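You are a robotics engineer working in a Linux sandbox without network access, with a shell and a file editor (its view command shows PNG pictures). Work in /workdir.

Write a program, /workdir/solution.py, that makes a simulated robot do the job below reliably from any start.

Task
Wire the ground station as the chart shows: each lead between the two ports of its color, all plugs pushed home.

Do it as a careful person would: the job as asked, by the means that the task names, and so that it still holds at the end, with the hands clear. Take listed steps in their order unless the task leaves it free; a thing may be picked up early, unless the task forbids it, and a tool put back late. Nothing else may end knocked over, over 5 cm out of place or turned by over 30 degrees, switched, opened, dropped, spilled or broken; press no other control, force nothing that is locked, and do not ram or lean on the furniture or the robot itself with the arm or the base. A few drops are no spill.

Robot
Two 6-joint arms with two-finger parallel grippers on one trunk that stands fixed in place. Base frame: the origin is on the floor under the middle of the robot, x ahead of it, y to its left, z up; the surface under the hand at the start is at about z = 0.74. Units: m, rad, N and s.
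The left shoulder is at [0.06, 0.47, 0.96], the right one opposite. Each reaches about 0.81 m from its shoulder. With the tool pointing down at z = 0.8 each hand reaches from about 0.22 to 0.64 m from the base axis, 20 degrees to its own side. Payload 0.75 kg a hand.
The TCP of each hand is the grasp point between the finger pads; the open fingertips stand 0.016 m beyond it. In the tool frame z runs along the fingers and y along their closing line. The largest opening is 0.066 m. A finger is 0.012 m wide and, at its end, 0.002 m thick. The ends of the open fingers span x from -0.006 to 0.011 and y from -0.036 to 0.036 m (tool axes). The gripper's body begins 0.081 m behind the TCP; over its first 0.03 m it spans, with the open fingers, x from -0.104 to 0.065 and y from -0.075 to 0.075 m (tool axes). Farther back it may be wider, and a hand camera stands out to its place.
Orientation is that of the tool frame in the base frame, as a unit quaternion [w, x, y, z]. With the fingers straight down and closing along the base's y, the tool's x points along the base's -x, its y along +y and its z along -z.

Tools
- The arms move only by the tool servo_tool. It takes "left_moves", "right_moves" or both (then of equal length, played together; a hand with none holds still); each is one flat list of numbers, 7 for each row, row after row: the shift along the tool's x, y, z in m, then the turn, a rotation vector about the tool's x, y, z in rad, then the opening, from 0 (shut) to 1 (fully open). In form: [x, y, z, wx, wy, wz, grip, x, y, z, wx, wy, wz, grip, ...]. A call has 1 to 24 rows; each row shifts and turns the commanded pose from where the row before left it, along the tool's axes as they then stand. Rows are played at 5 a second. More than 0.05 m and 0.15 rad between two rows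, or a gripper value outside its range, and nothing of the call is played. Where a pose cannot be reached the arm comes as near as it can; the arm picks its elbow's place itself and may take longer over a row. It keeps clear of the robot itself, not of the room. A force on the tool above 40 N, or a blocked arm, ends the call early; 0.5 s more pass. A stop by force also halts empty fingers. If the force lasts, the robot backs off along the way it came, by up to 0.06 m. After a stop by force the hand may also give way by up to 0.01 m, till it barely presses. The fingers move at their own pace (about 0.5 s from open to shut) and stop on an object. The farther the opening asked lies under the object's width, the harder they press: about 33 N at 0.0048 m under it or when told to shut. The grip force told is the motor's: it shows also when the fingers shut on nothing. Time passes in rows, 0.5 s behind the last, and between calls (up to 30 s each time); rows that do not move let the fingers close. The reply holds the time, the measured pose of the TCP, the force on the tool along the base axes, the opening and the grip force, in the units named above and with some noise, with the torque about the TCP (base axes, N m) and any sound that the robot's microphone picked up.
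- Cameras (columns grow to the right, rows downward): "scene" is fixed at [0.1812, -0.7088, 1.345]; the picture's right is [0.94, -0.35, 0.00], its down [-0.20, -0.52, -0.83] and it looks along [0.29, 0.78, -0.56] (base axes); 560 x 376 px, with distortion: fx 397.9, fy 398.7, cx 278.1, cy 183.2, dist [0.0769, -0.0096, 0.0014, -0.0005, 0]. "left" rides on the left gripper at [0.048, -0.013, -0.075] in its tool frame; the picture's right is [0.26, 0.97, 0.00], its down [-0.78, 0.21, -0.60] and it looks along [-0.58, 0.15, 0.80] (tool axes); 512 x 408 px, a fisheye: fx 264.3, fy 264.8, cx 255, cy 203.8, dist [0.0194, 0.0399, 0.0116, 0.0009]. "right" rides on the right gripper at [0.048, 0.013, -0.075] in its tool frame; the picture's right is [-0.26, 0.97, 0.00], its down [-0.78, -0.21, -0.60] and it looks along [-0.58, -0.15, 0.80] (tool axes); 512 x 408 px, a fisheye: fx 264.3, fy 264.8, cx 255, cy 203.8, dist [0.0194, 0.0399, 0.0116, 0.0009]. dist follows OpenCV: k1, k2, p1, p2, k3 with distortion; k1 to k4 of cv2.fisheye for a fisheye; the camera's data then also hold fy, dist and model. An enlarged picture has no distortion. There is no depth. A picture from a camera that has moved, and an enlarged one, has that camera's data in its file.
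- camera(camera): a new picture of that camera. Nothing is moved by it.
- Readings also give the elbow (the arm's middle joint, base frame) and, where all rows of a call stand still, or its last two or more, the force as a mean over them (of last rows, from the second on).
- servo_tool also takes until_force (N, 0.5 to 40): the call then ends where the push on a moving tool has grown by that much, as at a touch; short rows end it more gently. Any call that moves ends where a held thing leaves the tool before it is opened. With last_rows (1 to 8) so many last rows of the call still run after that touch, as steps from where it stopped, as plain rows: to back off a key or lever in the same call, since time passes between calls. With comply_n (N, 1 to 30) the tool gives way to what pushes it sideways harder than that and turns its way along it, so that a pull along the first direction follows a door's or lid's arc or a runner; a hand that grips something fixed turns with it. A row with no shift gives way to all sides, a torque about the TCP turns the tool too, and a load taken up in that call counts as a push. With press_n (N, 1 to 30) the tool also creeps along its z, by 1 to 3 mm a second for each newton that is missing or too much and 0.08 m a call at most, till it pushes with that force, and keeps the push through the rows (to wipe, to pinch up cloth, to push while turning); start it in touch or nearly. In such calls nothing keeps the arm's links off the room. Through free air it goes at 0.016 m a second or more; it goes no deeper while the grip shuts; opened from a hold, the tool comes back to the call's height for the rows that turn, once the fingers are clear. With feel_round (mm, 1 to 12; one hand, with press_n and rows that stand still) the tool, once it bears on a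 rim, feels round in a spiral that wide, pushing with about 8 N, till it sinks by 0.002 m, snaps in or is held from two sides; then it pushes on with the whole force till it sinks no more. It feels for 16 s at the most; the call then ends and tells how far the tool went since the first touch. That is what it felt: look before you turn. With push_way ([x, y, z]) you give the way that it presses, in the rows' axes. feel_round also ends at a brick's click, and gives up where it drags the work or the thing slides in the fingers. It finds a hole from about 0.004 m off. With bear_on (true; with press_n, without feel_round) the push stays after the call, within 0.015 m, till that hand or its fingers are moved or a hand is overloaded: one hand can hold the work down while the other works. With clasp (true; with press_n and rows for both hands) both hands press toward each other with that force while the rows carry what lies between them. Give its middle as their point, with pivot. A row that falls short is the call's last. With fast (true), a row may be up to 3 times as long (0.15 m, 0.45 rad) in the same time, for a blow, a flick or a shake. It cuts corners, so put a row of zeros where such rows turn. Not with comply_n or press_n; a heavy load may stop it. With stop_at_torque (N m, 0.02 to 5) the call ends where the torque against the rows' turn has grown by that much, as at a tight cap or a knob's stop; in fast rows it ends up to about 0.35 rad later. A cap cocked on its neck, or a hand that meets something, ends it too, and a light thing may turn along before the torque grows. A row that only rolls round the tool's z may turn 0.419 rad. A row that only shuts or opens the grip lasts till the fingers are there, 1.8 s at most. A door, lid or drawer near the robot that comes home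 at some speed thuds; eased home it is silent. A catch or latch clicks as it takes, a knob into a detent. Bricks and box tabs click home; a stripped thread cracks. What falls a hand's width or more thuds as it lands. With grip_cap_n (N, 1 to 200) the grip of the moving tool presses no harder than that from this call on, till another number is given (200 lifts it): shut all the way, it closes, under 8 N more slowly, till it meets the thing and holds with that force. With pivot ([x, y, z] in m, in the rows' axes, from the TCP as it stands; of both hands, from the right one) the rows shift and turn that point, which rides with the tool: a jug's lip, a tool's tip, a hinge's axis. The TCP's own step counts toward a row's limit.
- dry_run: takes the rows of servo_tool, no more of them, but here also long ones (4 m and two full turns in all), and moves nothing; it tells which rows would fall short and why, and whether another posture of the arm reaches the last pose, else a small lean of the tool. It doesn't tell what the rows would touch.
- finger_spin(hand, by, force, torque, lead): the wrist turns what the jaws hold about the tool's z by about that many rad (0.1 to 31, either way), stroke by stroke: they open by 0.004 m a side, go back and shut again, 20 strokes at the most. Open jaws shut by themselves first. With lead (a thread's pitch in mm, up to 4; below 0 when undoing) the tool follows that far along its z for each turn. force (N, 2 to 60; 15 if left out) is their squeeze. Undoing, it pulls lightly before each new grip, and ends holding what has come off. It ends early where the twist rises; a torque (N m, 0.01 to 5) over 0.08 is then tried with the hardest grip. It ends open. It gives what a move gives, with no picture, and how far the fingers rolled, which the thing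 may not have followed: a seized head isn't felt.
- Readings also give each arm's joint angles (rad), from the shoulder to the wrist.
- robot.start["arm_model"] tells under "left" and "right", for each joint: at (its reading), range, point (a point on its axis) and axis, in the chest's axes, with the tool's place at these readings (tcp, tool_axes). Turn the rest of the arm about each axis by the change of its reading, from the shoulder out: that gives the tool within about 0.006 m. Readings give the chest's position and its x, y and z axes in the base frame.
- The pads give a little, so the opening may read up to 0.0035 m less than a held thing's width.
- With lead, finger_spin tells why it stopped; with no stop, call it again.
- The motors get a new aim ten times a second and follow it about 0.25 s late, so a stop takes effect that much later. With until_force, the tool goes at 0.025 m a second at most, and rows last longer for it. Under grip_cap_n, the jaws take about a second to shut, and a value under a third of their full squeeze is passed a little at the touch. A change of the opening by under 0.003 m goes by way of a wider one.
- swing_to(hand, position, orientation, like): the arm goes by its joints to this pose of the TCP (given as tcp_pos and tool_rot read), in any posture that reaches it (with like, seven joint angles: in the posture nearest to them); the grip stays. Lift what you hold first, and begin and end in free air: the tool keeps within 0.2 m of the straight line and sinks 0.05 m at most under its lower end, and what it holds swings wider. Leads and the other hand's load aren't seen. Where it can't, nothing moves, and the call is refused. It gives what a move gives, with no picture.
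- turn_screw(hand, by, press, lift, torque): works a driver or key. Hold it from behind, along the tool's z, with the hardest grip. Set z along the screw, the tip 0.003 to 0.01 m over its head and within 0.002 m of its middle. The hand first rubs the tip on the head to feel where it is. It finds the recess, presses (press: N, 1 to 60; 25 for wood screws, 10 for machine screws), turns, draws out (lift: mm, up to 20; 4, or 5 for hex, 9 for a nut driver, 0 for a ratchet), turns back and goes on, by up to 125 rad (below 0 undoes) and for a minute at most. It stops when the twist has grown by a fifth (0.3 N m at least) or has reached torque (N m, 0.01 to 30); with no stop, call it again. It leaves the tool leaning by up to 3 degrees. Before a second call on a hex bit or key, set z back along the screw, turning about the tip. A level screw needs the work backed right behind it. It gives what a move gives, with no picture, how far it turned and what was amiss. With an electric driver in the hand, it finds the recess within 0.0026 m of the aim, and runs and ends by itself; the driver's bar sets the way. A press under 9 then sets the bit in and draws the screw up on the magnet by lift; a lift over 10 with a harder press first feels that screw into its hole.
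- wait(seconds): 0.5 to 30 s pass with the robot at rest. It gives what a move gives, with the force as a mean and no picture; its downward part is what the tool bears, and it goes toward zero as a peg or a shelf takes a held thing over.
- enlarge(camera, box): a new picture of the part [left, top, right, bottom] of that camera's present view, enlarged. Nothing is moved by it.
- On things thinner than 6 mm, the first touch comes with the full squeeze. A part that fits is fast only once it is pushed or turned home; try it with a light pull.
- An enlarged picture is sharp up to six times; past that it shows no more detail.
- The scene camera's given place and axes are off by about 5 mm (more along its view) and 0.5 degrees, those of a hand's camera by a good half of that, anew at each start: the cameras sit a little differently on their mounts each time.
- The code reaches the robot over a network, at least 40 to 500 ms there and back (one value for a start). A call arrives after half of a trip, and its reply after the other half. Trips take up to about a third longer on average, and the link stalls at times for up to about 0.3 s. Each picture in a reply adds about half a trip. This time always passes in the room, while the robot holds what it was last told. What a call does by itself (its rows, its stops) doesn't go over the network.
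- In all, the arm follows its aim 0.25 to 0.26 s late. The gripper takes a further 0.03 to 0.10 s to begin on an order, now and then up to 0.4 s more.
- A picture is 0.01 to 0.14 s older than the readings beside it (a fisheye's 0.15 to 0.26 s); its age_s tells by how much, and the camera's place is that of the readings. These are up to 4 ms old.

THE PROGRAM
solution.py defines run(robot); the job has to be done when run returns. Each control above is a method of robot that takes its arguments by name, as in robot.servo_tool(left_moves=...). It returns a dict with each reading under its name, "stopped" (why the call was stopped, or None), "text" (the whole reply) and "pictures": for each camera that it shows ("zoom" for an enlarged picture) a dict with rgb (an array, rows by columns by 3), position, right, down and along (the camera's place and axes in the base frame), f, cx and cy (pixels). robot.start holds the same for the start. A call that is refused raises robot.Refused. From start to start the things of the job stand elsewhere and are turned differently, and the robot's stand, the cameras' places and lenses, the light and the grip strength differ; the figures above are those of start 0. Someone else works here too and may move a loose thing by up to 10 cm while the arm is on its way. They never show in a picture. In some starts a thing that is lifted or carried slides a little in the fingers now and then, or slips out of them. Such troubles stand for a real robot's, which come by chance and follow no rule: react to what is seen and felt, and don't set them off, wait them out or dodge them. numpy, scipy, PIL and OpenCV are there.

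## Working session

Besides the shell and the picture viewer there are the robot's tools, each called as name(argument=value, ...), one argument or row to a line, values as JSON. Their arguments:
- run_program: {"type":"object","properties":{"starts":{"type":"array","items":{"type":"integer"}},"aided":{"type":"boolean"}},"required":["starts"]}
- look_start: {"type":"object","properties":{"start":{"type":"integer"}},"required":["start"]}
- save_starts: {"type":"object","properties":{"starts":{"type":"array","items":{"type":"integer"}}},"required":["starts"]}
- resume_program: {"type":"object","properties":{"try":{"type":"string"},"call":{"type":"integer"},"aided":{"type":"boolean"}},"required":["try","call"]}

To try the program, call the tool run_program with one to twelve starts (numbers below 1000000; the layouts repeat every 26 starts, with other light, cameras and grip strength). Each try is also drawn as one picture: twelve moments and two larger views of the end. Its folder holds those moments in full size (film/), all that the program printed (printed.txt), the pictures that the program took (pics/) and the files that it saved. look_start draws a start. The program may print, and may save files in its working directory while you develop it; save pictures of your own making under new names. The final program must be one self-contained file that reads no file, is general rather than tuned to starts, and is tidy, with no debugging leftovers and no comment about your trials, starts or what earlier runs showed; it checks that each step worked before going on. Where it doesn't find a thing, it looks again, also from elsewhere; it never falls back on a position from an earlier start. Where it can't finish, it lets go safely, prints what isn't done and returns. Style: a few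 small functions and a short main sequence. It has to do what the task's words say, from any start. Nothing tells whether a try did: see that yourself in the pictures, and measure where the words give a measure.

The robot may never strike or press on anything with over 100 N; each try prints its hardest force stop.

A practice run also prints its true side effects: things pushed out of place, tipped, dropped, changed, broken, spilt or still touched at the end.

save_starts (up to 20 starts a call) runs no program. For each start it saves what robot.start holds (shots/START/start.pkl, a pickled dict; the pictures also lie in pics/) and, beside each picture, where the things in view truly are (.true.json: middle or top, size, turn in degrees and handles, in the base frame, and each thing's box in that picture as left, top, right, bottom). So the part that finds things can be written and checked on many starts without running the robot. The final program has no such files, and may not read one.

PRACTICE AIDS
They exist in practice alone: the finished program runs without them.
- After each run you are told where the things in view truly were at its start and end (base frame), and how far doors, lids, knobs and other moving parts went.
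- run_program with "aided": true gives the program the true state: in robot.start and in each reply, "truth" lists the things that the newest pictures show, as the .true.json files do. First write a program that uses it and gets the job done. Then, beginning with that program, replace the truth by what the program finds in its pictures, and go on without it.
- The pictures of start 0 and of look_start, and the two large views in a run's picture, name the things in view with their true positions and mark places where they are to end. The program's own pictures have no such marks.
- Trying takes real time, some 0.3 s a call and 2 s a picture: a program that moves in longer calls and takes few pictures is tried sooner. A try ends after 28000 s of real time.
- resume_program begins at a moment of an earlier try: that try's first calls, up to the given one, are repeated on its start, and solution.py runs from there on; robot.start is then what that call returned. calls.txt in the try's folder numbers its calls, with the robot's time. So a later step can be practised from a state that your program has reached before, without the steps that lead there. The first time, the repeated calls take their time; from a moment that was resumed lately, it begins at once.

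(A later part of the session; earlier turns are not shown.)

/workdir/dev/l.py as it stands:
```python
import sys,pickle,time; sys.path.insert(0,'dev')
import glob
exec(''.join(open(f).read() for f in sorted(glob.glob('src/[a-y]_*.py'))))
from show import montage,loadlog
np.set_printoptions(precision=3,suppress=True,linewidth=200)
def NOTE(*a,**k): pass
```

```bash
cd /workdir && cat src/e_arm.py
```

```text
# ---------------------------------------------------------------- the arms

def find_fingertip(view, pos, rot, side, near):
    """The score and the apparent place of an open finger's rear corner. The finger near the camera looks steeper."""
    inner, outer = (0.32, 0.35) if near else (0.65, 0.235)
    outward, back = np.meshgrid(*[np.arange(-70, 71) * 0.0002] * 2)
    finger = (outward > np.maximum(0, inner * (-back - 0.01))) & (back < -outer * outward)
    flat, points = view.flatten(pos + rot @ (FINGERTIP * (1, side, 1)), side * rot[:, 1], rot[:, 0], (0.025, 0.025), 0.0002)
    return best_match(relief(np.log(flat.max(2) + 0.05), 2, 8), points, relief(np.float32(~finger), 3, 8))


class Arm:
    """One arm. Its joints stick, so it keeps track of its command and of how far each joint trails it."""

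    def __init__(self, robot, side):
        self.robot, self.side, self.sign = robot, side, 1 if side == "left" else -1
        self.model = robot.start["arm_model"][side]
        self.shoulder = np.add(robot.start["chest position"], self.model["point"][1])
        self.read(robot.start)
        self.aim, self.opening = (self.pos, self.rot), WIDE
        self.trail = np.outer((-1, 1), (0.005, 0.011, 0.006, 0.006, 0.006, 0.005))
        self.lens = View(robot.start["pictures"][side])
        self.mount = self.rot.T @ (self.lens.place - self.pos), self.lens.axes @ self.rot
        self.balance, self.mount_error = white_balance(self.lens), np.zeros(3)

    def read(self, reply):
        self.pos = np.array(reply[self.side + "_tcp_pos"])
        self.rot = Rotation.from_quat(np.roll(reply[self.side + "_tool_rot"], -1)).as_matrix()
        self.joints = np.array(reply[self.side + "_joint angles"])
        self.width, self.force = reply[self.side + "_width"], np.linalg.norm(reply[self.side + "_wrist_force"])
        self.heard = reply["text"]

    def reaches(self, pos, rot):
        """Whether the pose lies clear of the body, and well within the arm's length and the wrist's range."""
        wrist = pos - 0.2 * rot[:, 2] - self.shoulder
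        length = np.linalg.norm(wrist)
        if not 0.2 < length < 0.58 or any(pos[0] + CORNERS @ rot[0] < LEAST_AHEAD):
            return False
        dip = np.arccos(length / 0.606) - np.arcsin(wrist[2] / length)
        forearm = Rotation.from_euler("ZY", [np.arctan2(wrist[1], wrist[0]), dip + np.pi / 2]).as_matrix()
        swivel, bend, spin = np.abs(Rotation.from_matrix(forearm.T @ rot).as_euler("ZYZ"))
        return swivel < 1.8 and 0.27 < bend < 2.1 and spin < 2.95

    def jacobian(self):
        rot, shift, joints = np.eye(3), np.zeros(3), []
        for angle, at, axis, point in zip(self.joints, *(self.model[name] for name in ("at", "axis", "point"))):
            if any(axis):
                axis, point = rot @ axis, rot @ point + shift
                joints.append((axis, point))
                step = turn(axis * (angle - at))
                rot, shift = step @ rot, step @ (shift - point) + point
        tcp = rot @ self.model["tcp"] + shift
        return np.array([[*np.cross(axis, tcp - point), *axis] for axis, point in joints]).T

    def joint_gap(self, pos, rot):
        """How far each joint has to go to bring the tool to a nearby pose."""
        return np.linalg.lstsq(self.jacobian(), np.r_[pos - self.pos, turn_between(self.rot, rot)], rcond=0.01)[0]

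    def call(self, tool, **arguments):
        try:
            return getattr(self.robot, tool)(**arguments)
        except self.robot.Refused as refusal:
            raise Trouble(f"the robot refused {tool}: {refusal}")

    def play(self, poses):
        for first in range(0, len(poses), 24):
            part, rows = poses[first:first + 24], []
            for (last_pos, last_rot), (pos, rot) in zip([self.aim] + part, part):
                rows += [*last_rot.T @ (pos - last_pos), *last_rot.T @ turn_between(last_rot, rot), self.opening / WIDE]
            reply = self.call("servo_tool", **{self.side + "_moves": [float(number) for number in rows]})
            self.read(reply)
            self.aim = part[-1]
            if reply["stopped"] or "out of reach" in reply["text"]:
                self.aim = self.pos, self.rot
                raise Trouble(f"the {self.side} arm did not get through: {reply['stopped'] or 'out of reach'}")

    def path(self, pos, rot, step):
        """Poses along a straight line. In a wide turn the fingers point farther down, which keeps the wrist bent."""
        start, first, last = self.aim[0], angles_of(self.aim[1]), angles_of(rot)
        dip = np.array([0, 0, min(first[2], last[2], abs(last[0] - first[0]) / 5)])
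        count = int(max(distance(pos, start) / step, (np.abs(last - first) + 2 * dip).sum() / 7)) + 1
        return [(start + (pos - start) * part, attitude(*first + (last - first) * part - dip * np.sin(np.pi * part)))
                for part in np.arange(1, count + 1) / count]

    def move(self, pos, rot=None, step=0.035):
        self.play(self.path(np.array(pos), self.aim[1] if rot is None else rot, step))

    def grip(self, opening):
        self.opening = opening
        self.play([self.aim])

    def nudge(self, pos, rot, learn=True, push=0.0):
        """Goes to a nearby pose, commanding each joint as far beyond it as it will trail and yield to a forward push."""
        gap, joints, jacobian = self.joint_gap(pos, rot), np.arange(6), self.jacobian()
        way, moving = np.int8(gap > 0), np.abs(gap) > (0.0004, 0.0004, 0.0005, 0.002, 0.0015, 0.004)
        trail = np.where(moving, self.trail[way, joints], self.trail.mean(0))
        beyond = jacobian @ (trail + push * jacobian[0] / JOINT_STIFFNESS)
        self.move(pos + beyond[:3], turn(beyond[3:]) @ rot, step=0.008)
        if learn:
            surprise = (self.joint_gap(*self.aim) - trail) * moving
            self.trail += 0.4 * surprise
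            self.trail[way, joints] += 0.4 * surprise

    def settle(self, pos, rot, within):
        for _ in range(5):
            self.nudge(pos, rot)
            if distance(self.pos, pos) < within:
                break
            if np.linalg.norm(turn_between(self.rot, rot)) < 0.015:
                rot = self.rot

    def look(self, point=None, half_width=None):
        """A picture with the hand at rest: the whole view, or a part around a point, enlarged."""
        self.play([self.aim])
        if point is None:
            picture = self.call("camera", camera=self.side)["pictures"][self.side]
        else:
            self.lens.place, self.lens.axes = self.pos + self.rot @ (self.mount[0] + self.mount_error), self.mount[1] @ self.rot.T
            middle = np.clip(self.lens.pixels(point), half_width, np.array(self.lens.rgb.shape[1::-1]) - half_width)
            box = [int(edge) for edge in (*middle - half_width, *middle + half_width)]
            picture = self.call("enlarge", camera=self.side, box=box)["pictures"]["zoom"]
        return View(picture, self.balance, self.rot @ self.mount_error)

    def calibrate(self):
        """Finds how far the camera sits off its mount, from where the open fingertips show in its picture."""
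        for x, y in ((0.29, 0.2), (0.27, 0.1), (0.33, 0.28)):
            self.move((x, y * self.sign, DESK + 0.2), attitude(0, 0, 0))
            view = self.look()
            scores, tips = zip(*(find_fingertip(view, self.pos, self.rot, side, side != self.sign) for side in (1, -1)))
            NOTE('tips', scores=np.array(scores) * 100)
            if min(scores) > 0.55:
                towards = self.rot.T @ (np.mean(tips, axis=0) - view.place) * WIDE / distance(*tips)
                self.mount_error = FINGERTIP * (1, 0, 1) - towards - self.rot.T @ (view.place - self.pos)
                NOTE('mount', error=self.mount_error * 1000)
                return

    def park(self):
        self.move(self.aim[0] + 0.02 * Z + max(0, DESK + 0.1 - self.aim[0][2]) * Z)
        self.move(np.array([np.clip(self.aim[0][0], 0.29, 0.36), self.aim[0][1], DESK + 0.18]))
        self.opening = WIDE
        self.move(np.array([0.29, 0.3 * self.sign, DESK + 0.23]), attitude(0, 0, 0))
        if distance(self.pos, self.aim[0]) > 0.025:
            NOTE('resync', off=(self.pos - self.aim[0]) * 1000)
            self.aim = self.pos, self.rot
```

```bash
cd /workdir && cat src/f_work.py src/z_hook.py
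```

```text
# ---------------------------------------------------------------- the work

@dataclass
class Port:
    box: str
    label: str
    colour: str
    place: np.ndarray
    views: dict = field(default_factory=dict)  # for each arm that reaches it: place, skew and attitude, as that arm has them
    release: tuple = None  # once a plug was let go in it: the arm that did so, and its pose
    rise: float = None  # how high the label showed over that plug when it had just been pushed home
    filled: bool = False
    home: bool = False
    tries: int = 0
    failures: int = 0  # since the lead was last dragged
    dragged: bool = False
    holds: list = field(default_factory=list)  # the places where the lead was to be taken for a drag


@dataclass
class Step:
    """A plug to put into its port; or, with an attitude and an end, a bit of its cable to drag there."""
    port: Port
    arm: Arm
    spot: Spot
    rot: np.ndarray = None
    end: np.ndarray = None


def find_boxes(arms):
    """The rough middle of each box's front, from views along the desk."""
    best = {box: (0.0, None) for box in CHART}
    for x, rise, first in ((0.34, 0.14, 0.3), (0.3, 0.12, 0.36), (0.36, 0.16, 0.33)):
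        for arm in arms:
            for y in np.arange(first, -0.01, -0.12) * arm.sign:
                arm.move((x, y, DESK + rise), attitude(0, 0, 20))
                found = spot_faces(arm.look(np.array([x + 0.2, y, DESK + PORT_HEIGHT]), 130))
                best = {box: max(best[box], found[box], key=lambda match: match[0]) for box in CHART}
            arm.park()
        if all(score > 0.55 for score, _ in best.values()):
            break
    return {box: middle for box, (score, middle) in best.items() if score > 0.5}


def plugging_attitude(arm, box, middle):
    """The hand leans sideways to keep the wrist bent and in range, but only a little where it has to clear the tall box."""
    lean = np.interp(arm.sign * middle[1], (-0.01, 0.12, 0.18, 0.33), (-20, 0, 0, 15))
    return attitude(0, arm.sign * (np.clip(lean, -6, 6) if box == "MONITOR" else lean))


def measure_box(arm, box, middle, rot):
    """The middle and the skew of a box's front, as the arm has them where it will line a plug up."""
    for back, aside in ((0.11, 0), (0.13, 0), (0.12, 0.015), (0.12, -0.015)):
        arm.move((middle[0] - back, middle[1] + aside, DESK + 0.08), rot)
        score, rough = spot_faces(arm.look(middle, 110))[box]
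        if score > 0.45:
            arm.move(rough - 0.055 * X - rot @ HELD * (0, 1, 1), rot, step=0.02)
            view = arm.look(rough, 135)
            score, seen, skew = fit_face(view, box, spot_faces(view, 0.11)[box][1])
            NOTE('box', box=box, arm=arm.side, score=score, seen=seen, rough=(seen - rough) * 1000, skew=np.degrees(turn_between(np.eye(3), skew)))
            place = arm.pos + skew.T @ (seen - arm.pos)
            arm.move(arm.aim[0] + (-0.05, 0, 0.02))
            if score > 0.6:
                return place, skew
    return None


def survey(arms):
    """All ports, each measured by the arms that can plug into it."""
    boxes = find_boxes(arms)
    offsets = (Y * PORT_SPACING / 2, -Y * PORT_SPACING / 2)
    ports = {box: [Port(box, *marking, middle + offset) for marking, offset in zip(CHART[box], offsets)]
             for box, middle in boxes.items()}
    for arm in arms:
        for box, middle in sorted(boxes.items(), key=lambda item: -arm.sign * item[1][1]):
            rot = plugging_attitude(arm, box, middle)
            in_reach = [arm.reaches(port.place - BODY_LENGTH / 2 * X - rot @ HELD, rot) for port in ports[box]]
            measured = measure_box(arm, box, middle, rot) if any(in_reach) else None
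            for port, offset, reached in zip(ports[box], offsets, in_reach):
                if measured and reached:
                    port.place = measured[0] + offset
                    port.views[arm] = port.place, measured[1], rot
        arm.park()
    return [port for pair in ports.values() for port in pair if port.views]


def look_over(arm, ports, shift):
    """Maps of an arm's side of the desk."""
    (front, middle, _), desks = np.mean([port.place for port in ports], axis=0), []
    for x, y, pitch in ((0.29, 0.25, 0), (0.35, 0.27, 15), (0.31, 0.08, 5)):
        outward = np.clip(middle * arm.sign + y + shift[1], -0.02, 0.4)
        arm.move((x + shift[0], outward * arm.sign, DESK + 0.23 + shift[2]), attitude(0, 0, pitch))
        desks.append(DeskMap(arm.look(), np.array([front - 0.17, arm.pos[1]]), (0.21, 0.24)))
    arm.park()
    return desks


def lies_loose(spot, ports):
    """Whether a spot lies before the boxes, and is not the image of a plug that is already in."""
    camera = spot.seen_in.view.place
    seated = np.array([port.place - back * X for port in ports if port.filled and port.colour == spot.colour
                       for back in (0.013, 0.05)]).reshape(-1, 3)
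    images = camera + (seated - camera) * (camera[2] - spot.centre[2]) / (camera[2] - seated[:, 2:])
    return spot.centre[0] < ports[0].place[0] + 0.025 and all(distance(images, spot.centre) > 0.04)


def port_for(plug, plugs, ports):
    """Of the free ports of a plug's colour, the one toward which it lies, given that the lead's other plug needs the other."""
    def gap(plug, port):
        return (port.place - plug.centre - 0.3 * plug.axis)[1] ** 2

    partners = [other for other in plugs if other.colour == plug.colour and other is not plug]
    return min((port for port in ports if port.colour == plug.colour and not port.filled),
               key=lambda port: gap(plug, port) - sum(gap(other, port) for other in partners[:1]))


def loose_plugs(desks, ports):
    """The plugs that are still to go in, each from the view that was nearest to it."""
    wanted, plugs = sorted({port.colour for port in ports if not port.filled}), []
    found = [plug for desk in sum(desks.values(), []) for colour in wanted for plug in desk.plugs(colour) if lies_loose(plug, ports)]
    for plug in sorted(found, key=lambda plug: distance(plug.centre, plug.seen_in.view.place)):
        if all(other.colour != plug.colour or distance(other.centre, plug.centre) > 0.06 for other in plugs):
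            plugs.append(plug)
    return [replace(plug, port=port_for(plug, plugs, ports)) for plug in plugs]


def cable_ends(desks, ports, colours):
    """For the leads of these colours, the bit of cable that lies farthest from their ports."""
    for colour in colours:
        anchor = max((port for port in ports if port.colour == colour), key=lambda port: port.filled).place
        bits = [bit for desk in sum(desks.values(), []) for bit in desk.cable(colour, anchor)
                if bit.centre[0] < anchor[0] - 0.01 and distance(bit.centre, anchor) < CABLE_LENGTH + 0.08]
        if bits:
            end = max(bits, key=lambda bit: distance(bit.centre, anchor))
            yield replace(end, port=port_for(end, [], ports))


def keeps_clear(pos, rot, ports):
    """Whether the hand stays off the boxes, and off the desk beside their row, where other things may stand."""
    x, y, z = (pos + CORNERS @ rot.T).T
    row, tall = [port.place[1] for port in ports], [port.place[1] for port in ports if port.box == "MONITOR"]
    front = min(ports, key=lambda port: abs(port.place[1] - pos[1])).place[0]
    on_box = (x > front - 0.012) & (z < DESK + np.where((np.abs(y[:, None] - tall) < 0.075).any(1), TALL_BOX, LOW_BOX))
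    beside = (x > front - 0.175) & (z < DESK + SMALL_THING) & ((y > max(row) + 0.11) | (y < min(row) - 0.11))
    return not any(on_box | beside)


def grasp_attitude(arm, spot, ports, most_slant):
    """How the arm can take hold of a spot, slanted to it as little as the boxes and its reach allow; None if it cannot."""
    heading, slope = np.degrees([np.arctan2(spot.axis[1], spot.axis[0]), np.arcsin(spot.axis[2])])
    if any(port.filled and distance(port.place - 0.02 * X, spot.centre) < 0.075 for port in ports):
        return None
    for slant in sorted(np.arange(-most_slant, most_slant + 1, 10), key=abs):
        rot = attitude(heading + slant, 0, PITCH + np.clip(slope, -12, 12))
        pos = spot.centre - rot @ HELD
        if abs(heading + slant) < 150 and keeps_clear(pos, rot, ports) and arm.reaches(pos, rot):
            return rot
    return None


def hover(arm, spot, rot, locate):
    """Brings the hand over a spot, and finds the spot and how to take it anew in the view from there or from a little aside."""
    arm.opening = NARROW
    for aside in (0, 0.025, -0.025, 0):
        pos = spot.centre - rot @ HELD + aside * rot[:, 1]
        arm.move(pos - 0.1 * rot[:, 2] if arm.reaches(pos - 0.1 * rot[:, 2], rot) else pos + 0.06 * Z, rot)
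        nearer, turned = locate(DeskMap(arm.look(), spot.centre, (0.14, 0.14)), spot)
        if turned is not None:
            if distance(nearer.centre, spot.centre) < 0.04:
                return nearer, turned
            spot, rot = nearer, turned
    raise Trouble(f"the {spot.colour} lead did not lie to hand where it had been seen")


def close_on(arm, spot, rot):
    """Lowers the fingers on both sides of a spot till their tips rest on the desk, shuts them and lifts it."""
    pos, up = spot.centre - rot @ HELD, rot @ UP
    arm.opening = spot.room + 0.014 * np.linalg.norm(np.cross(spot.axis, rot @ FORWARD))
    arm.settle(pos + 0.012 * up, rot, 0.0012)
    arm.nudge(pos + 0.004 * up, rot, learn=False)
    lag = arm.pos - arm.aim[0]
    for _ in range(12):
        arm.move(arm.aim[0] - 0.002 * up)
        NOTE('  down', at=np.array([FORWARD, Y, UP]) @ rot.T @ (arm.pos - pos) * 1000, turn=np.degrees(turn_between(rot, arm.rot)), F=np.array(STATE['moved'][arm.side + '_wrist_force']))
        pressed = (arm.pos - arm.aim[0] - lag) @ up
        if pressed > 0.0035:
            arm.move(arm.aim[0] + (pressed - 0.001) * up)
            break
    arm.grip(0)
    arm.grip(0)
    NOTE(' shut', at=np.array([FORWARD, Y, UP]) @ rot.T @ (arm.pos - pos) * 1000, slant=float(np.degrees(np.arcsin(np.cross(spot.axis, rot @ FORWARD)[2]))), w=arm.width * 1000)
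    arm.move(arm.aim[0] + 0.04 * up - 0.015 * rot @ FORWARD, step=0.015)
    if arm.width < 0.0008:
        raise Trouble(f"the fingers missed the {spot.colour} lead")


def held_plug(arm, colour, view, slack=0.0):
    """The plug in the fingers, as the hand's camera has it. The slack allows for its having slid a little."""
    guess = Spot(colour, arm.pos + arm.rot @ HELD, arm.rot @ FORWARD)
    plug = fit_body(view, guess) if 0.008 < arm.width < 0.015 else None
    if plug is None or distance(plug.centre, guess.centre) > 0.016:
        raise Trouble(f"the {colour} plug is not in the fingers")
    ahead, _, above = np.array([FORWARD, Y, UP]) @ arm.rot.T @ (plug.centre - guess.centre)
    if max(ahead - 0.009, -ahead - 0.007, -above - 0.0045) > slack or plug.axis @ guess.axis < np.cos(np.radians(15)):
        raise Trouble(f"the {colour} plug sits badly in the fingers")
    return plug


def pick_up(arm, plug, ports):
    def locate(desk, plug):
        nearer = min(desk.plugs(plug.colour), key=lambda other: distance(other.centre, plug.centre), default=None)
        return nearer, nearer and grasp_attitude(arm, nearer, ports, 40)

    plug, rot = hover(arm, plug, grasp_attitude(arm, plug, ports, 40), locate)
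    arm.opening = NARROW + 0.014 * np.linalg.norm(np.cross(plug.axis, rot @ FORWARD))
    arm.move(plug.centre - rot @ HELD + 0.032 * rot @ UP, rot)
    for attempt in range(4):
        nearer = fit_body(arm.look(plug.centre, 70), plug)
        rot = nearer and grasp_attitude(arm, nearer, ports, 40)
        if rot is None:
            raise Trouble(f"from close by, the {plug.colour} plug did not lie to hand")
        agreed, plug = attempt and distance(nearer.centre, plug.centre) < 0.005, nearer
        if agreed:
            break
        arm.settle(plug.centre - rot @ HELD + 0.016 * rot @ UP, rot, 0.002)
    close_on(arm, plug, rot)
    held_plug(arm, plug.colour, arm.look(arm.pos + arm.rot @ HELD, 60))


def line_up(arm, port, rot):
    """Holds the plug before its port, a little aside so that the hole shows between the fingers.
    Returns the tool's pose for the pin to touch the hole, pointing straight in."""
    place, skew, _ = port.views[arm]
    pin, camera = BODY_LENGTH / 2 + PIN_LENGTH[port.colour], arm.mount[0] + arm.mount_error
    goal = place - pin * X - rot @ HELD
    for attempt in range(5):
        stand_off = (camera[1] + (0.008 - 0.001 * attempt) * arm.sign) * rot[:, 1] - (0.018 + 0.002 * attempt) * X
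        arm.move(goal + stand_off - 0.01 * X, rot)
        arm.settle(goal + stand_off, rot, 0.002)
        view = arm.look(arm.pos + arm.rot @ (HELD + 0.012 * FORWARD), 60)
        plug = held_plug(arm, port.colour, view, slack=0.003)
        score, hole = find_mark(view, port.box, HOLE_RADIUS[port.colour], arm.pos + skew @ (place - arm.pos), skew, 0.008)
        if score > 0.55:
            place = arm.pos + skew.T @ (hole - arm.pos)
        correction = turn(np.cross(plug.axis, skew @ X))
        rot, goal = correction @ arm.rot, place - skew.T @ correction @ (plug.centre + pin * plug.axis - arm.pos)
        NOTE('line', score=score, turn=np.degrees(turn_between(arm.rot, rot)), off=(goal + stand_off - arm.pos) * 1000, hole=(place - port.views[arm][0]) * 1000)
        if score > 0.55 and plug.axis @ skew @ X > np.cos(np.radians(2.5)) and distance(goal + stand_off, arm.pos) < 0.009:
            return goal, rot
    raise Trouble(f"the port {port.box} {port.label} did not show in front of the plug")


def push_home(arm, goal, rot, colour):
    """Feeds the pin into the hole in short steps, pushing harder where it sticks. Tells whether the plug snapped in."""
    push = 0.0
    while True:
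        depth, snapped = arm.pos[0] - goal[0], "snap" in arm.heard
        if not snapped and (push > (25 if depth > 0.003 else 9) or arm.force > 32 or depth > PIN_LENGTH[colour] + 0.009):
            return False
        arm.nudge(goal + (depth + 0.0025) * X, rot, learn=False, push=push)
        NOTE('push', err=(arm.pos - goal) * 1000, push=push, colour=colour)
        if snapped:
            return True
        push += 2.5 * (arm.pos[0] - goal[0] < depth + 0.0012)


def let_go(arm, port):
    arm.move(arm.pos, arm.rot)
    arm.grip(NARROW)
    port.release, port.rise = (arm, arm.pos, arm.rot), None


def inspect(port):
    """Looks whether a plug is in the port, and by its place under the port's label whether it is home. Returns the plug."""
    arm, pos, rot = port.release
    guess, skew = Spot(port.colour, pos + rot @ HELD, rot @ FORWARD), port.views[arm][1]
    for shift in (-0.012 * X, 0.01 * Z - 0.012 * X, -0.022 * X):
        arm.move(pos + 0.035 * rot @ UP + shift, rot, step=0.015)
        arm.opening = WIDE
        view = arm.look(guess.centre + 0.01 * X + 0.005 * Z, 75)
        plug = fit_body(view, guess)
        port.filled = port.home = plug is not None and distance(plug.centre, guess.centre) < 0.016
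        NOTE('seated', port=port.box + port.label, off=plug and (plug.centre - guess.centre) * 1000)
< truncated lines 285-329 >
...rt.label}")


def check_all(arms, ports):
    """Looks at every plug once more, and counts a port as free if its plug has come out."""
    for arm in arms:
        own = [port for port in ports if port.release and port.release[0] is arm]
        for port in own:
            _, pos, rot = port.release
            arm.move(pos + (-0.06, 0, 0.055), rot)
            secure(port)
            arm.move(pos + (-0.06, 0, 0.055))
        if own:
            arm.park()


def pinned_length(plug, ports):
    """How far behind a plug a wired lead lies across its cable that it would pull out on the way to its port; else 0."""
    lengths, goal = [], plug.port.place
    for colour in set(TINT) - {port.colour for port in ports if not port.filled}:
        if sum(distance(port.place, goal) for port in ports if port.colour == colour) > CABLE_LENGTH + 0.05:
            lengths += [distance(point, plug.centre) for point in plug.seen_in.crossings(plug.colour, colour)
                        if (point - plug.centre)[1] * (point - goal)[1] < 0]
    return max((length for length in lengths if length < 0.15), default=0.0)


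def hemmed_in(plug, ports):
    """Whether a neighbour is in the way of taking a plug: one whose own plug it would lever out, or any once a try failed."""
    neighbours = plug.seen_in.neighbours(plug)
    return any(plug.port.failures or port.filled and distance(port.place, plug.centre) < 0.17
               for port in ports if port.colour in neighbours)


def holds(arm, desk, near, ports, most_slant):
    """The free bits of a cable on the desk that the arm can take, with attitudes; near and roomy ones first."""
    seated = [port.place for port in ports if port.filled and port.colour == near.colour]
    bits = [replace(bit, room=TIGHT if desk.neighbours(bit, 0.035, 0.02) else NARROW) for bit in desk.cable(near.colour, near.centre)
            if all(distance(place, bit.centre) > 0.17 for place in seated) and not desk.neighbours(bit, 0.02, 0.011)]
    for bit in sorted(bits, key=lambda bit: distance(bit.centre, near.centre) + 0.06 * (bit.room == TIGHT)):
        for way in sorted((1, -1), key=lambda way: -way * bit.axis @ near.axis):
            spot = replace(bit, axis=way * bit.axis)
            rot = grasp_attitude(arm, spot, ports, most_slant)
            if rot is not None:
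                yield spot, rot


def drag_cost(step, plug, desks, ports):
    """How poor a choice a drag is. The cable leaves the fingers straight and then trails behind."""
    port, spot, end = step.port, step.spot, step.end
    length, trailing = distance(spot.centre, plug.centre), unit(plug.centre - end)
    directness = spot.axis @ unit(plug.centre - spot.centre)
    straight = np.sign(directness) * step.rot @ FORWARD
    rest = CABLE_LENGTH - 1.2 * length if abs(directness) > 0.7 else 0
    taut = any(distance(end, other.place) > max(distance(spot.centre, other.place), rest)
               for other in ports if other.filled and other.colour == plug.colour)
    if taut or trailing @ straight < 0 or distance(end, plug.centre) < length + 0.05:
        return np.inf
    way = unit(0.05 * straight + (length - 0.04) * trailing)
    drawn = replace(plug, centre=end + (length + 0.015) * way, axis=way)
    cost = length + distance(end, spot.centre) + 0.15 * np.linalg.norm(np.cross(spot.axis, straight))
    cost += 0.5 * (1 - abs(directness)) + 0.15 * (spot.room == TIGHT)
    cost += 0.3 * sum(distance(spot.centre, place) < 0.02 for place in port.holds)
    cost += 0.3 * any(desk.neighbours(drawn, half_width=0.025) for desk in sum(desks.values(), []))
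    cost += 3 * max(0, drawn.centre[0] - (port.place[0] - 0.11)) + 10 * max(0, NEAR_EDGE - min(end[0], drawn.centre[0]))
    if arm_for(drawn, ports, 0) is None:
        cost += 1 + 4 * distance(drawn.centre, port.place - 0.17 * X)
    return cost


def plan_drag(plug, desks, ports, bold):
    """The best drag that brings a plug to hand; None if there is none."""
    ends = [np.array([x, y, plug.centre[2]]) for x, y in product(np.arange(0.27, 0.43, 0.03), np.arange(-0.36, 0.37, 0.04))]
    port, least, steps = plug.port, max(0.045, pinned_length(plug, ports)), []
    for arm in desks:
        for desk in desks[arm]:
            usable = ((spot, rot) for spot, rot in holds(arm, desk, plug, ports, 50)
                      if distance(spot.centre, plug.centre) > least and (spot.room > TIGHT or bold or port.failures))
            steps += [Step(port, arm, spot, rot, end) for spot, rot in islice(usable, 0, 22, 7) for end in ends
                      if arm.reaches(end - rot @ HELD, rot) and keeps_clear(end - rot @ HELD, rot, ports)]
    costs = [drag_cost(step, plug, desks, ports) for step in steps]
    NOTE('plan', cost=float(min(costs, default=np.inf)), n=len(steps))
    return steps[np.argmin(costs)] if min(costs, default=np.inf) < np.inf else None


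def drag(arm, planned, rot, end, ports):
    """Takes a lead by its cable, near the planned spot, and drags it along the desk."""
    def locate(desk, spot):
        near = ((bit, rot) for bit, rot in holds(arm, desk, spot, ports, 60) if distance(bit.centre, planned.centre) < 0.055)
        return next(near, (None, None))

    spot, rot = hover(arm, planned, rot, locate)
    for height in (0.032, 0.018):
        arm.move(spot.centre - rot @ HELD + height * Z, rot)
        spot, rot = locate(DeskMap(arm.look(), spot.centre, (0.05, 0.05)), spot)
        if rot is None:
            raise Trouble(f"from close by, the {planned.colour} cable did not lie to hand")
    close_on(arm, replace(spot, centre=spot.centre + 0.004 * rot @ FORWARD), rot)
    arm.move((*(end - rot @ HELD)[:2], DESK + 0.045), step=0.015)
    NOTE('dragged', w=arm.width * 1000, room=spot.room * 1000)


def withdraw(arm, ports):
    """Lays down whatever the fingers hold, clear of the boxes, and parks the arm."""
    for _ in range(3):
        try:
            if arm.opening == 0 and arm.width > 0.0008:
                clear = min(arm.pos[0], ports[0].place[0] - 0.11)
                arm.move((clear, *arm.pos[1:]), arm.rot, step=0.015)
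                arm.nudge(np.array([clear, arm.pos[1], DESK + 0.027]), attitude(angles_of(arm.rot)[0], 0), learn=False)
            arm.grip(arm.opening or NARROW)
            return arm.park()
        except Trouble as trouble:
            print(trouble)
            arm.opening = NARROW


def arm_for(plug, ports, most_slant=20):
    """The arm that reaches a plug's port and can take the plug most squarely; None if there is none."""
    arms = sorted(plug.port.views, key=lambda arm: distance(arm.shoulder, plug.centre))
    return next((arm for slant in range(0, most_slant + 1, 10) for arm in arms
                 if grasp_attitude(arm, plug, ports, slant) is not None), None)


def goes_first(plug, plugs, ports):
    """Of a lead's two loose plugs, the one nearer to its port goes first; it then draws the other along."""
    def way(plug):
        return abs(plug.port.place[1] - plug.centre[1]) + 0.05 * plug.port.failures

    ways = [way(other) for other in plugs if other.colour == plug.colour and other is not plug]
    return way(plug) <= min(ways, default=0.15) or any(port.filled for port in ports if port.colour == plug.colour)


def urgency(plug, plugs, ports):
    """Leads near the boxes come first, before cables hang over them, and so does one that is half wired or was just dragged."""
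    ahead = max(other.centre[0] for other in plugs if other.colour == plug.colour) + 0.03 * (arm_for(plug, ports) is None)
    begun = any(port.filled for port in ports if port.colour == plug.colour)
    return ahead + 0.1 * begun + 0.15 * plug.port.dragged - 0.03 * plug.port.tries - 0.04 * bool(plug.seen_in.neighbours(plug))


def plan_step(plug, desks, ports, bold):
    """Plugging a plug in, or a drag to a better place if it does not lie free to hand; None if neither can be done."""
    port, arm = plug.port, arm_for(plug, ports)
    pinned = pinned_length(plug, ports) > 0 and len(port.holds) < 6
    hemmed = hemmed_in(plug, ports) and len(port.holds) < 3
    NOTE('handle', colour=plug.colour, at=plug.centre, port=port.box + port.label, arm=arm and arm.side, bold=bold, crowded=hemmed, pinned=float(pinned_length(plug, ports)), near=','.join(plug.seen_in.neighbours(plug)))
    step = plan_drag(plug, desks, ports, bold) if arm is None or pinned or hemmed or port.failures % 3 == 2 else None
    return step or (Step(port, arm, plug) if arm and (bold or not pinned) else None)


def best_step(plugs, desks, ports, bold):
    """The most urgent step that can be done. When bold, also one that had better wait, or a drag of a lead whose plug is hidden."""
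    ready = sorted((plug for plug in plugs if bold or goes_first(plug, plugs, ports)),
                   key=lambda plug: (urgency(plug, plugs, ports), goes_first(plug, plugs, ports)), reverse=True)
    hidden = {port.colour for port in ports if bold and not port.filled} - {plug.colour for plug in plugs}
    steps = chain((plan_step(plug, desks, ports, bold) for plug in ready),
                  (plan_drag(bit, desks, ports, bold) for bit in cable_ends(desks, ports, sorted(hidden))))
    return next(filter(None, steps), None)


def next_step(arms, ports):
    """Looks at the desk, from more places while a plug is missing or no step offers itself, and chooses what to do."""
    desks = {arm: [] for arm in arms}
    for shift in LOOK_SHIFTS:
        for arm in arms:
            desks[arm] += look_over(arm, ports, shift)
        plugs = loose_plugs(desks, ports)
        NOTE('plugs', seen=len(plugs), free=sum(not port.filled for port in ports))
        step = best_step(plugs, desks, ports, bold=False)
        if step and len(plugs) >= sum(not port.filled for port in ports):
            break
    return step or best_step(plugs, desks, ports, bold=True)


def carry_out(step, ports):
    """Does a step and keeps count of how it went."""
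    port, arm = step.port, step.arm
    port.tries += 1
    try:
        if step.end is None:
            pick_up(arm, step.spot, ports)
            plug_in(arm, port)
        else:
            port.holds.append(step.spot.centre)
            NOTE('tug', arm=arm.side, at=step.spot.centre, angles=angles_of(step.rot), end=step.end, room=step.spot.room * 1000)
            drag(arm, step.spot, step.rot, step.end, ports)
            port.dragged, port.failures = True, 0
    except Trouble as trouble:
        print(trouble)
        port.failures += 1
    withdraw(arm, ports)


def wire(arms, ports):
    """Does step after step, till all plugs are seen to be in."""
    idle = 0
    for _ in range(MOST_ROUNDS):
        try:
            step = next_step(arms, ports)
            if step:
                carry_out(step, ports)
            if not (step and step.port.filled) or all(port.filled for port in ports):
                check_all(arms, ports)
            idle = 0 if step else idle + 1
            if idle > 2 or all(port.filled for port in ports):
                return
        except Trouble as trouble:
            print(trouble)
            for arm in arms:
                withdraw(arm, ports)
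    check_all(arms, ports)


def run(robot):
    arms, ports = [Arm(robot, side) for side in ("left", "right")], []
    try:
        for arm in arms:
            arm.calibrate()
            arm.park()
        ports = survey(arms)
        if ports:
            wire(arms, ports)
    except Trouble as trouble:
        print(trouble)
        for arm in arms:
            withdraw(arm, ports)
    done = {(port.box, port.label) for port in ports if port.home}
    missing = [f"{box} {label}" for box in CHART for label, _ in CHART[box] if (box, label) not in done]
    print("Not pushed home: " + ", ".join(missing) if missing else "All eight plugs are home.")


# ======================================================== development hooks
import pickle, sys, traceback
np.set_printoptions(precision=3, suppress=True, linewidth=200)
MOST_ROUNDS = 26
LOG, STATE = [], dict(calls=0, reply=None, moved=None, arm=None)
def fmt(v):
    if isinstance(v, np.ndarray): return '[' + ' '.join(f'{x:.3f}' if np.abs(v).max() < 0.8 and np.abs(v).max() > 0.2 and len(v) == 3 and abs(v[2] - 0.76) < 0.06 else f'{x:.1f}' for x in v) + ']'
    return f'{v:.2f}' if isinstance(v, float) else str(v)
def true_plug(colour, pos):
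    t = [t for t in (STATE['reply'].get('truth') or []) if t['name'] == colour + ' plug']
    return min(t, key=lambda t: distance(np.array(t['centre']), pos), default=None)
def NOTE(tag, **k):
    extra = ''
    if tag in ('before', 'in', 'felt', 'push'):
        a, r = STATE['arm'], STATE['moved']; t = true_plug(k.pop('colour'), a.pos)
        extra = f" F{fmt(np.array(r[a.side + '_wrist_force']))} w{a.width * 1000:.1f} {r.get('heard') or ''}" + (f" true {t['centre']} {t['yaw']} {t['tilt']}" if t else '')
        if tag == 'felt': extra += ' | ' + ' '.join(l for l in r['text'].split('\n') if ':' not in l or 'stop' in l or 'fe' in l[:3])[:300]
    _print(f"{STATE['calls']:4d}", tag, ' '.join(f'{n}={fmt(v)}' for n, v in k.items()) + extra, file=NOTES, flush=True)
NOTES, _print = open('notes.txt', 'w'), print
def print(*a):
    _print(*a, file=NOTES, flush=True)
    if str(a[0]).startswith(('All', 'Not')): _print(*a)
class Proxy:
    def __init__(self, robot): self._r = robot; self.start = robot.start; self.Refused = robot.Refused
    def __getattr__(self, name):
        f = getattr(self._r, name)
        def call(**k):
            r = f(**k); STATE['calls'] += 1; STATE['time'] = r.get('time'); STATE['reply'] = r
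            if name == 'servo_tool': STATE['moved'] = r
            else: STATE['pic'] = next(iter(r['pictures'].values()))
            return r
        return call
_look = Arm.look
def look(self, *a):
    v = _look(self, *a); STATE['arm'] = self
    LOG.append(dict(tag=sys._getframe(1).f_code.co_name, call=STATE['calls'], side=self.side, pic=STATE['pic'], balance=self.balance, truth=STATE['reply'].get('truth'), pos=self.pos, rot=self.rot, width=self.width, shift=self.rot @ self.mount_error))
    return v
Arm.look = look
_fit = fit_body
def fit_body(view, guess):
    p = _fit(view, guess); a = STATE['arm']; t = true_plug(guess.colour, guess.centre)
    LOG[-1].update(guess=(guess.colour, guess.centre, guess.axis), fit=p and (p.centre, p.axis))
    if p:
        B = np.array([FORWARD, Y, UP]) @ a.rot.T; ax = B @ p.axis
        NOTE('  fit', q=float(QUALITY[0]), tool=B @ (p.centre - a.pos - a.rot @ HELD) * 1000, yaw_pitch=np.degrees(ax[1:]), w=a.width * 1000, true=t and (t['centre'], t['yaw'], t['tilt']))
    else: NOTE('  fit failed', q=float(QUALITY[0]))
    return p
_run = run
def run(robot):
    try: _run(Proxy(robot))
    except Exception: traceback.print_exc(file=sys.stdout)
    finally:
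        for e in LOG: e['pic'] = dict(e['pic'], rgb=None, png=cv2.imencode('.png', e['pic']['rgb'])[1])
        pickle.dump(LOG, open('log.pkl', 'wb'))
```

```bash
cd /workdir && sed -n 280,335p src/f_work.py; echo ------; cat dev/z1.py; echo ------; cat dev/z6.py; echo -----; cat dev/z7.py; echo ----; cat dev/y2.py; echo; cat dev/q.sh; cat dev/sub.py
```

```text
        arm.opening = WIDE
        view = arm.look(guess.centre + 0.01 * X + 0.005 * Z, 75)
        plug = fit_body(view, guess)
        port.filled = port.home = plug is not None and distance(plug.centre, guess.centre) < 0.016
        NOTE('seated', port=port.box + port.label, off=plug and (plug.centre - guess.centre) * 1000)
        if port.filled:
            label = plug.centre + BODY_LENGTH / 2 * plug.axis + LABEL_RISE * skew @ Z
            score, seen = find_mark(view, port.box, port.label, label, skew, 0.008)
            NOTE('label', score=score, rise=(seen - label) @ skew * 1000)
            if score > 0.5:
                rise = (seen - label) @ skew @ Z
                port.rise = min(rise, 0.0004) if port.rise is None else port.rise
                port.home = rise < port.rise + 0.0005
                break
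    return plug


def secure(port):
    """Checks the plug in a port. If it stands out, takes it again and pushes it home."""
    plug = inspect(port)
    for _ in range(2):
        if port.filled and not port.home:
            arm, _, rot = port.release
            arm.opening = NARROW
            for height in (0.02, 0.008, 0):
                arm.settle(plug.centre - rot @ HELD + height * rot @ UP, rot, 0.001)
            arm.grip(0)
            NOTE('again', w=arm.width * 1000)
            push_home(arm, arm.pos - 0.006 * X, rot, port.colour)
            let_go(arm, port)
            plug = inspect(port)


def plug_in(arm, port):
    """Carries the held plug to its port and pushes it home. After a miss it backs off, looks again and aims a little aside."""
    place, _, rot = port.views[arm]
    arm.move((min(arm.aim[0][0], place[0] - 0.11), arm.aim[0][1], CARRY_HEIGHT))
    arm.move((place[0] - 0.11, place[1], CARRY_HEIGHT), rot)
    for offset in (0 * Z, 0 * Z, -Z, Z, Y, -Y):
        goal, rot = line_up(arm, port, rot)
        for short in (0.011, 0.008, 0.005, 0.002):
            arm.nudge(goal + 0.002 * offset - short * X, rot)
        NOTE('before', err=(arm.pos - goal) * 1000, colour=port.colour)
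        if push_home(arm, goal + 0.002 * offset, rot, port.colour):
            let_go(arm, port)
            secure(port)
            break
        arm.move(goal - 0.02 * X, rot, step=0.008)
    if not port.filled:
        raise Trouble(f"the {port.colour} plug did not snap into {port.box} {port.label}")


def check_all(arms, ports):
    """Looks at every plug once more, and counts a port as free if its plug has come out."""
    for arm in arms:
        own = [port for port in ports if port.release and port.release[0] is arm]
------
exec(open('dev/l.py').read())
run=sys.argv[1]; colour=sys.argv[2]; at=np.array([float(x) for x in sys.argv[3].split(',')]+[0.746])
ims=[];labels=[]
for e in loadlog(run):
    if int(sys.argv[4])<=e['call']<=int(sys.argv[5]) and e['tag'] in ('hover','look_over') and (len(sys.argv)<7 or e['side']==sys.argv[6]):
        v=View(e['pic'],e['balance'],e['shift']); d=DeskMap(v,at,(0.06,0.06))
        rgb,_=v.flatten(np.r_[at[:2],DESK+BODY_RADIUS],X,Y,(0.06,0.06),0.001)
        count, labels_ = cv2.connectedComponents(d.thick(colour))
        print(e['call'],e['balance'],[(int((labels_==l).sum())) for l in range(1,count)])
        for l in range(1,count):
            blob=d.points[labels_==l]
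            for way in (1,-1):
                s=Spot(colour,blob.mean(0),way*long_axis(blob),d)
                print('   ',s.centre,s.axis,d.rear_score(s),[np.median(d.around(d.masks[colour], s, along, (-0.012, 0.012)).sum(0)) for along in ((-0.044, -0.028), (-0.008, 0.008), (0.02, 0.04))])
        ims+= [rgb*255,d.masks[colour]*255,d.thick(colour)*255]; labels+=[e['call']]*3
montage(ims,6,300,labels=labels)
------
# why did hover fail?  z6.py RUN...
exec(open('dev/u6.py').read().split("def work")[0])
from collections import Counter
def work(run):
    out=[]; log=loadlog(run); lines=open(f'runs/{run}/notes.txt').read().split('\n')
    for call,l,D,ports,arms in replay(run):
        i=lines.index(l); j=i+1
        while j<len(lines) and lines[j].split()[1:2] in (['plan'],['tug']): j+=1
        if j>=len(lines) or 'did not lie to hand where' not in lines[j]: continue
        tug=next((x for x in lines[i:j] if ' tug ' in x),None)
        colour=l.split()[2][7:]
        at=np.array([float(x) for x in re.findall(r'\[(.*?)\]',tug or l)[0].split()])
        H=[e for e in log if e['tag']=='hover' and call<e['call']<=call+20][:4]
        why=[]
        for e in H:
            arm=arms[e['side']=='right']; d=DeskMap(View(e['pic'],e['balance'],e['shift']),at,(0.14,0.14))
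            if tug:
                spot=Spot(colour,at,X)
                bits=[b for b in d.cable(colour,at) if distance(b.centre,at)<0.055]
                free=[b for b in bits if not d.neighbours(b,0.02,0.011)]
                far=[b for b in free if all(distance(p.place,b.centre)>0.17 for p in ports if p.filled and p.colour==colour)]
                why.append(f'{len(bits)}/{len(free)}/{len(far)}')
            else:
                P=d.plugs(colour)
                if not P: why.append('unseen'); continue
                p=min(P,key=lambda o:distance(o.centre,at))
                rot=attitude(np.degrees(np.arctan2(p.axis[1],p.axis[0])),0); pos=p.centre-rot@HELD
                why.append(f"d={distance(p.centre,at)*1000:.0f},len={np.linalg.norm(pos-0.2*rot[:,2]-arm.shoulder):.3f},clear={keeps_clear(pos,rot,ports)},ok={grasp_attitude(arm,p,ports,40) is not None}")
        out.append(f"{run} {call} {'TUG ' if tug else 'PICK'} {colour} {at[:2]} {H[0]['side'] if H else ''} "+' '.join(why))
    return out
if __name__=='__main__':
    with Pool(3) as p:
        for o in p.imap(work,sys.argv[1:]):
            for l in o: print(l)
-----
# sweeps: other leads' plugs that moved during a round
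exec(open('dev/l.py').read())
import re
from multiprocessing import Pool
def work(run):
    log=pickle.load(open(f'runs/{run}/log.pkl','rb')); lines=open(f'runs/{run}/notes.txt').read().split('\n'); out=[]
    L=[e for e in log if e['tag']=='look_over']; rounds=[]
    for i in range(0,len(L)-5,6):
        P={}
        for e in L[i:i+6]:
            for t in e['truth'] or []:
                if t['name'].endswith('plug'):
                    c=np.array(t['centre']); l=P.setdefault(t['name'][:-5],[])
                    if all(distance(c,o)>0.02 for o in l): l.append(c)
        rounds.append((L[i+5]['call'],P))
    for (c0,P0),(c1,P1) in zip(rounds,rounds[1:]):
        H=[l for l in lines if l.split()[:1] and l.split()[0].isdigit() and c0<=int(l.split()[0])<=c0+4 and l.split()[1] in('handle','tug')]
        if not H: continue
        h=[l for l in H if ' handle ' in l]
        if not h: continue
        colour=h[-1].split()[2][7:]; tug=' tug ' in H[-1]
        for col in P0:
            if col!=colour and len(P0[col])==2 and len(P1.get(col,[]))==2:
                a,b=P0[col],P1[col]
                d=min((max(distance(a[0],b[k]),distance(a[1],b[1-k])),k) for k in (0,1))
                if d[0]>0.06: out.append(f"{run} L{int(run.split('start')[1])%26} {c0} {'tug ' if tug else 'PLUG'} {colour} {re.findall(r'at=(.*?\])',h[-1])[0]} {re.findall(r'port=(\w+)',h[-1])[0]} moved {col}: "+' '.join(f'{a[i][:2]}->{b[(i+d[1])%2][:2]}' for i in (0,1) if distance(a[i],b[(i+d[1])%2])>0.03))
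    return out
if __name__=='__main__':
    with Pool(2) as p:
        for o in p.imap(work,sys.argv[1:]):
            for l in o: print(l)
----
# replay: what would the new planner do at each logged round
exec(open('dev/u6.py').read().split("def work")[0])
def work(run):
    out=[run]
    for call,l,D,ports,arms in replay(run):
        import time; t=time.time()
        s=best_step(loose_plugs(D,ports),D,ports,False)
        w=l.split()
        out.append(f"  {call} old {w[2][7:]} {w[6][5:]} | "+('none' if not s else f"{s.port.box}{s.port.label} {s.arm.side} {s.spot.centre[:2].round(3)}"+('' if s.end is None else f" DRAG h={angles_of(s.rot)[0]:.0f} room={s.spot.room} -> {s.end[:2].round(2)}"))+f" {time.time()-t:.1f}s")
    return out
if __name__=='__main__':
    with Pool(2) as p:
        for o in p.imap(work,sys.argv[1:]): print('\n'.join(o))

#!/bin/bash
# very compact: tugs, troubles and missed pushes
for r in "$@"; do f=runs/$r/notes.txt; [ -f $f ] || f=runs/$r/printed.txt
echo "== $r"
awk '/ push /{last=$0; if(index($0,"snap")) {last=""; skip=1} else if(skip){last=""}; next} {if(last!="")print "MISS" last; last=""; skip=0}
/ handle /{printf "%s%s %s %s%s%s %s %s\n", "", $1, substr($3,8), $4 " " $5, "] ", substr($7,6), substr($8,5), ($10=="crowded=True"?"crowded":"") ($11=="pinned=0.00"?"":" " $11)}
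/ tug /{print "      " $0} /fit failed|resync| again /{print "      " $0} /^[a-zA-Z]/{print "   !! " $0}' $f | cut -c1-130; done
def sub(f,a,b):
    f='src/'+f+'.py'; s=open(f).read(); assert s.count(a)==1,(f,a,s.count(a)); open(f,'w').write(s.replace(a,b))
def func(f,name,new,indent=''):
    """replace a whole def"""
    import re
    f='src/'+f+'.py'; s=open(f).read()
    m=re.search(r'^'+indent+r'def '+name+r'\(.*?\n(?=\n+'+(indent and '(?:'+indent+r'|)')+r'\S|\Z)',s,re.S|re.M); assert m,name
    open(f,'w').write(s[:m.start()]+new.lstrip('\n')+s[m.end():])
```

```bash
cd /workdir && ls runs | tail -50; python3 dev/z4.py 029; cat dev/z4.py; cat dev/w1.py
```

```text
025_start9
026_start100
026_start25
026_start36
026_start38
026_start44
026_start49
026_start51
026_start63
026_start64
026_start71
026_start75
026_start76
027_start104
027_start105
027_start106
027_start107
027_start108
027_start109
027_start110
027_start111
027_start112
027_start113
027_start117
027_start118
028_start118
028_start119
028_start120
028_start121
028_start124
028_start125
028_start130
028_start136
028_start137
028_start142
028_start144
028_start152
029_start137
029_start144
029_start156
029_start162
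029_start163
029_start168
029_start170
029_start174
029_start178
029_start179
029_start181
029_start189
030_start8
0 029 156 rR!!yy!y!y!YYrRBBGG ok
6 029 162 yrY!Ry!Ry!BBYYGG ok
7 029 137 rRrRbbyyyY!byybY!YBbGGB ok
7 029 163 rRrRbbb!b!y!b!b!Bb!b!Yy!y!by!y!yYbb!!!B FAIL
7 029 189 rRrRbbGGy!Yy!bybYbbbbb!b!b!b!b!b!!!!b!!! FAIL
12 029 168 RrRBByYyYGgG ok
14 029 144 BbBRRYyYGG ok
14 029 170 BRbBRYyYGG ok
18 029 174 RRYYBbBgGgG ok
22 029 178 B!B!yr!!yRrRyYy!!y!!y!G!G! FAIL
23 029 179 YYBBRRgGgG ok
25 029 181 YYB!RrRBBg!gGgG ok
import glob,re,os,sys
rows=[]
for d in sorted(glob.glob('runs/0*_start*')):
    r,s=d[5:8],int(d.split('start')[1])
    if r<sys.argv[1] or not os.path.exists(d+'/notes.txt'): continue
    L=open(d+'/notes.txt').read().split('\n')
    seq=[];cur=None;tug=False
    for l in L:
        w=l.split()
        if len(w)>1 and w[1]=='handle': cur=w[2][7]; tug=False
        elif len(w)>1 and w[1]=='tug': seq.append(cur or '?'); tug=True
        elif len(w)>1 and w[1]=='shut' and not tug: seq.append((cur or '?').upper())
        elif l[:1].isalpha() and not l.startswith(('All','Not')): seq.append('!')
    rows.append((s%26,r,s,''.join(seq),'ok' if any(l.startswith('All') for l in L) else 'FAIL'))
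for x in sorted(rows): print(*x)
# one stitched top view of the desk per round: w1.py RUN lo hi [cols size]
exec(open('dev/l.py').read())
run,lo,hi=sys.argv[1],int(sys.argv[2]),int(sys.argv[3])
L=[e for e in loadlog(run) if e['tag']=='look_over']
import re,os
notes=open(f'runs/{run}/notes.txt').read().split('\n')
ims=[];labels=[]
for i in range(0,len(L)-5,6):
    G=L[i:i+6]; call=G[-1]['call']
    if not lo<=call<=hi: continue
    best=None
    for e in G:
        v=View(e['pic'],e['balance'],e['shift'])
        rgb,P=v.flatten(np.r_[0.355,0.05,DESK+BODY_RADIUS],-Y,-X,(0.46,0.205),0.001)
        w=v.pixels(P); ins=((w>2)&(w<np.array(v.rgb.shape[1::-1])-3)).all(2)
        dark=cv2.dilate(cv2.morphologyEx(np.uint8(rgb.max(2)<0.33),cv2.MORPH_OPEN,disc(15)),disc(15))
        cost=distance(P,v.place)+(~ins)*10+dark*1.0
        if best is None: best,img=cost,rgb*ins[...,None]
        else: m=cost<best; img[m]=(rgb*ins[...,None])[m]; best=np.minimum(best,cost)
    img=(img*255).clip(0,255).astype(np.uint8).copy()
    px=lambda p:(int((0.05+0.46-p[1])*1000),int((0.355+0.205-p[0])*1000))
    lab=str(call)
    for l in notes:
        w=l.split()
        if w and w[0].isdigit() and call<=int(w[0])<=call+4:
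            V=[np.array([float(x) for x in m.split()]) for m in re.findall(r'\[(.*?)\]',l)]
            if w[1]=='handle': cv2.circle(img,px(V[0]),20,(255,0,255),2); lab+=' '+w[6][5:]+' '+w[7][4:]
            if w[1]=='tug': cv2.arrowedLine(img,px(V[0]),px(V[2]),(0,255,255),2,tipLength=0.1); lab+=' tug '+w[2][4:]
    ims.append(img); labels.append(lab)
montage(ims,int(sys.argv[4]) if len(sys.argv)>4 else 3,int(sys.argv[5]) if len(sys.argv)>5 else 640,labels=labels)
```

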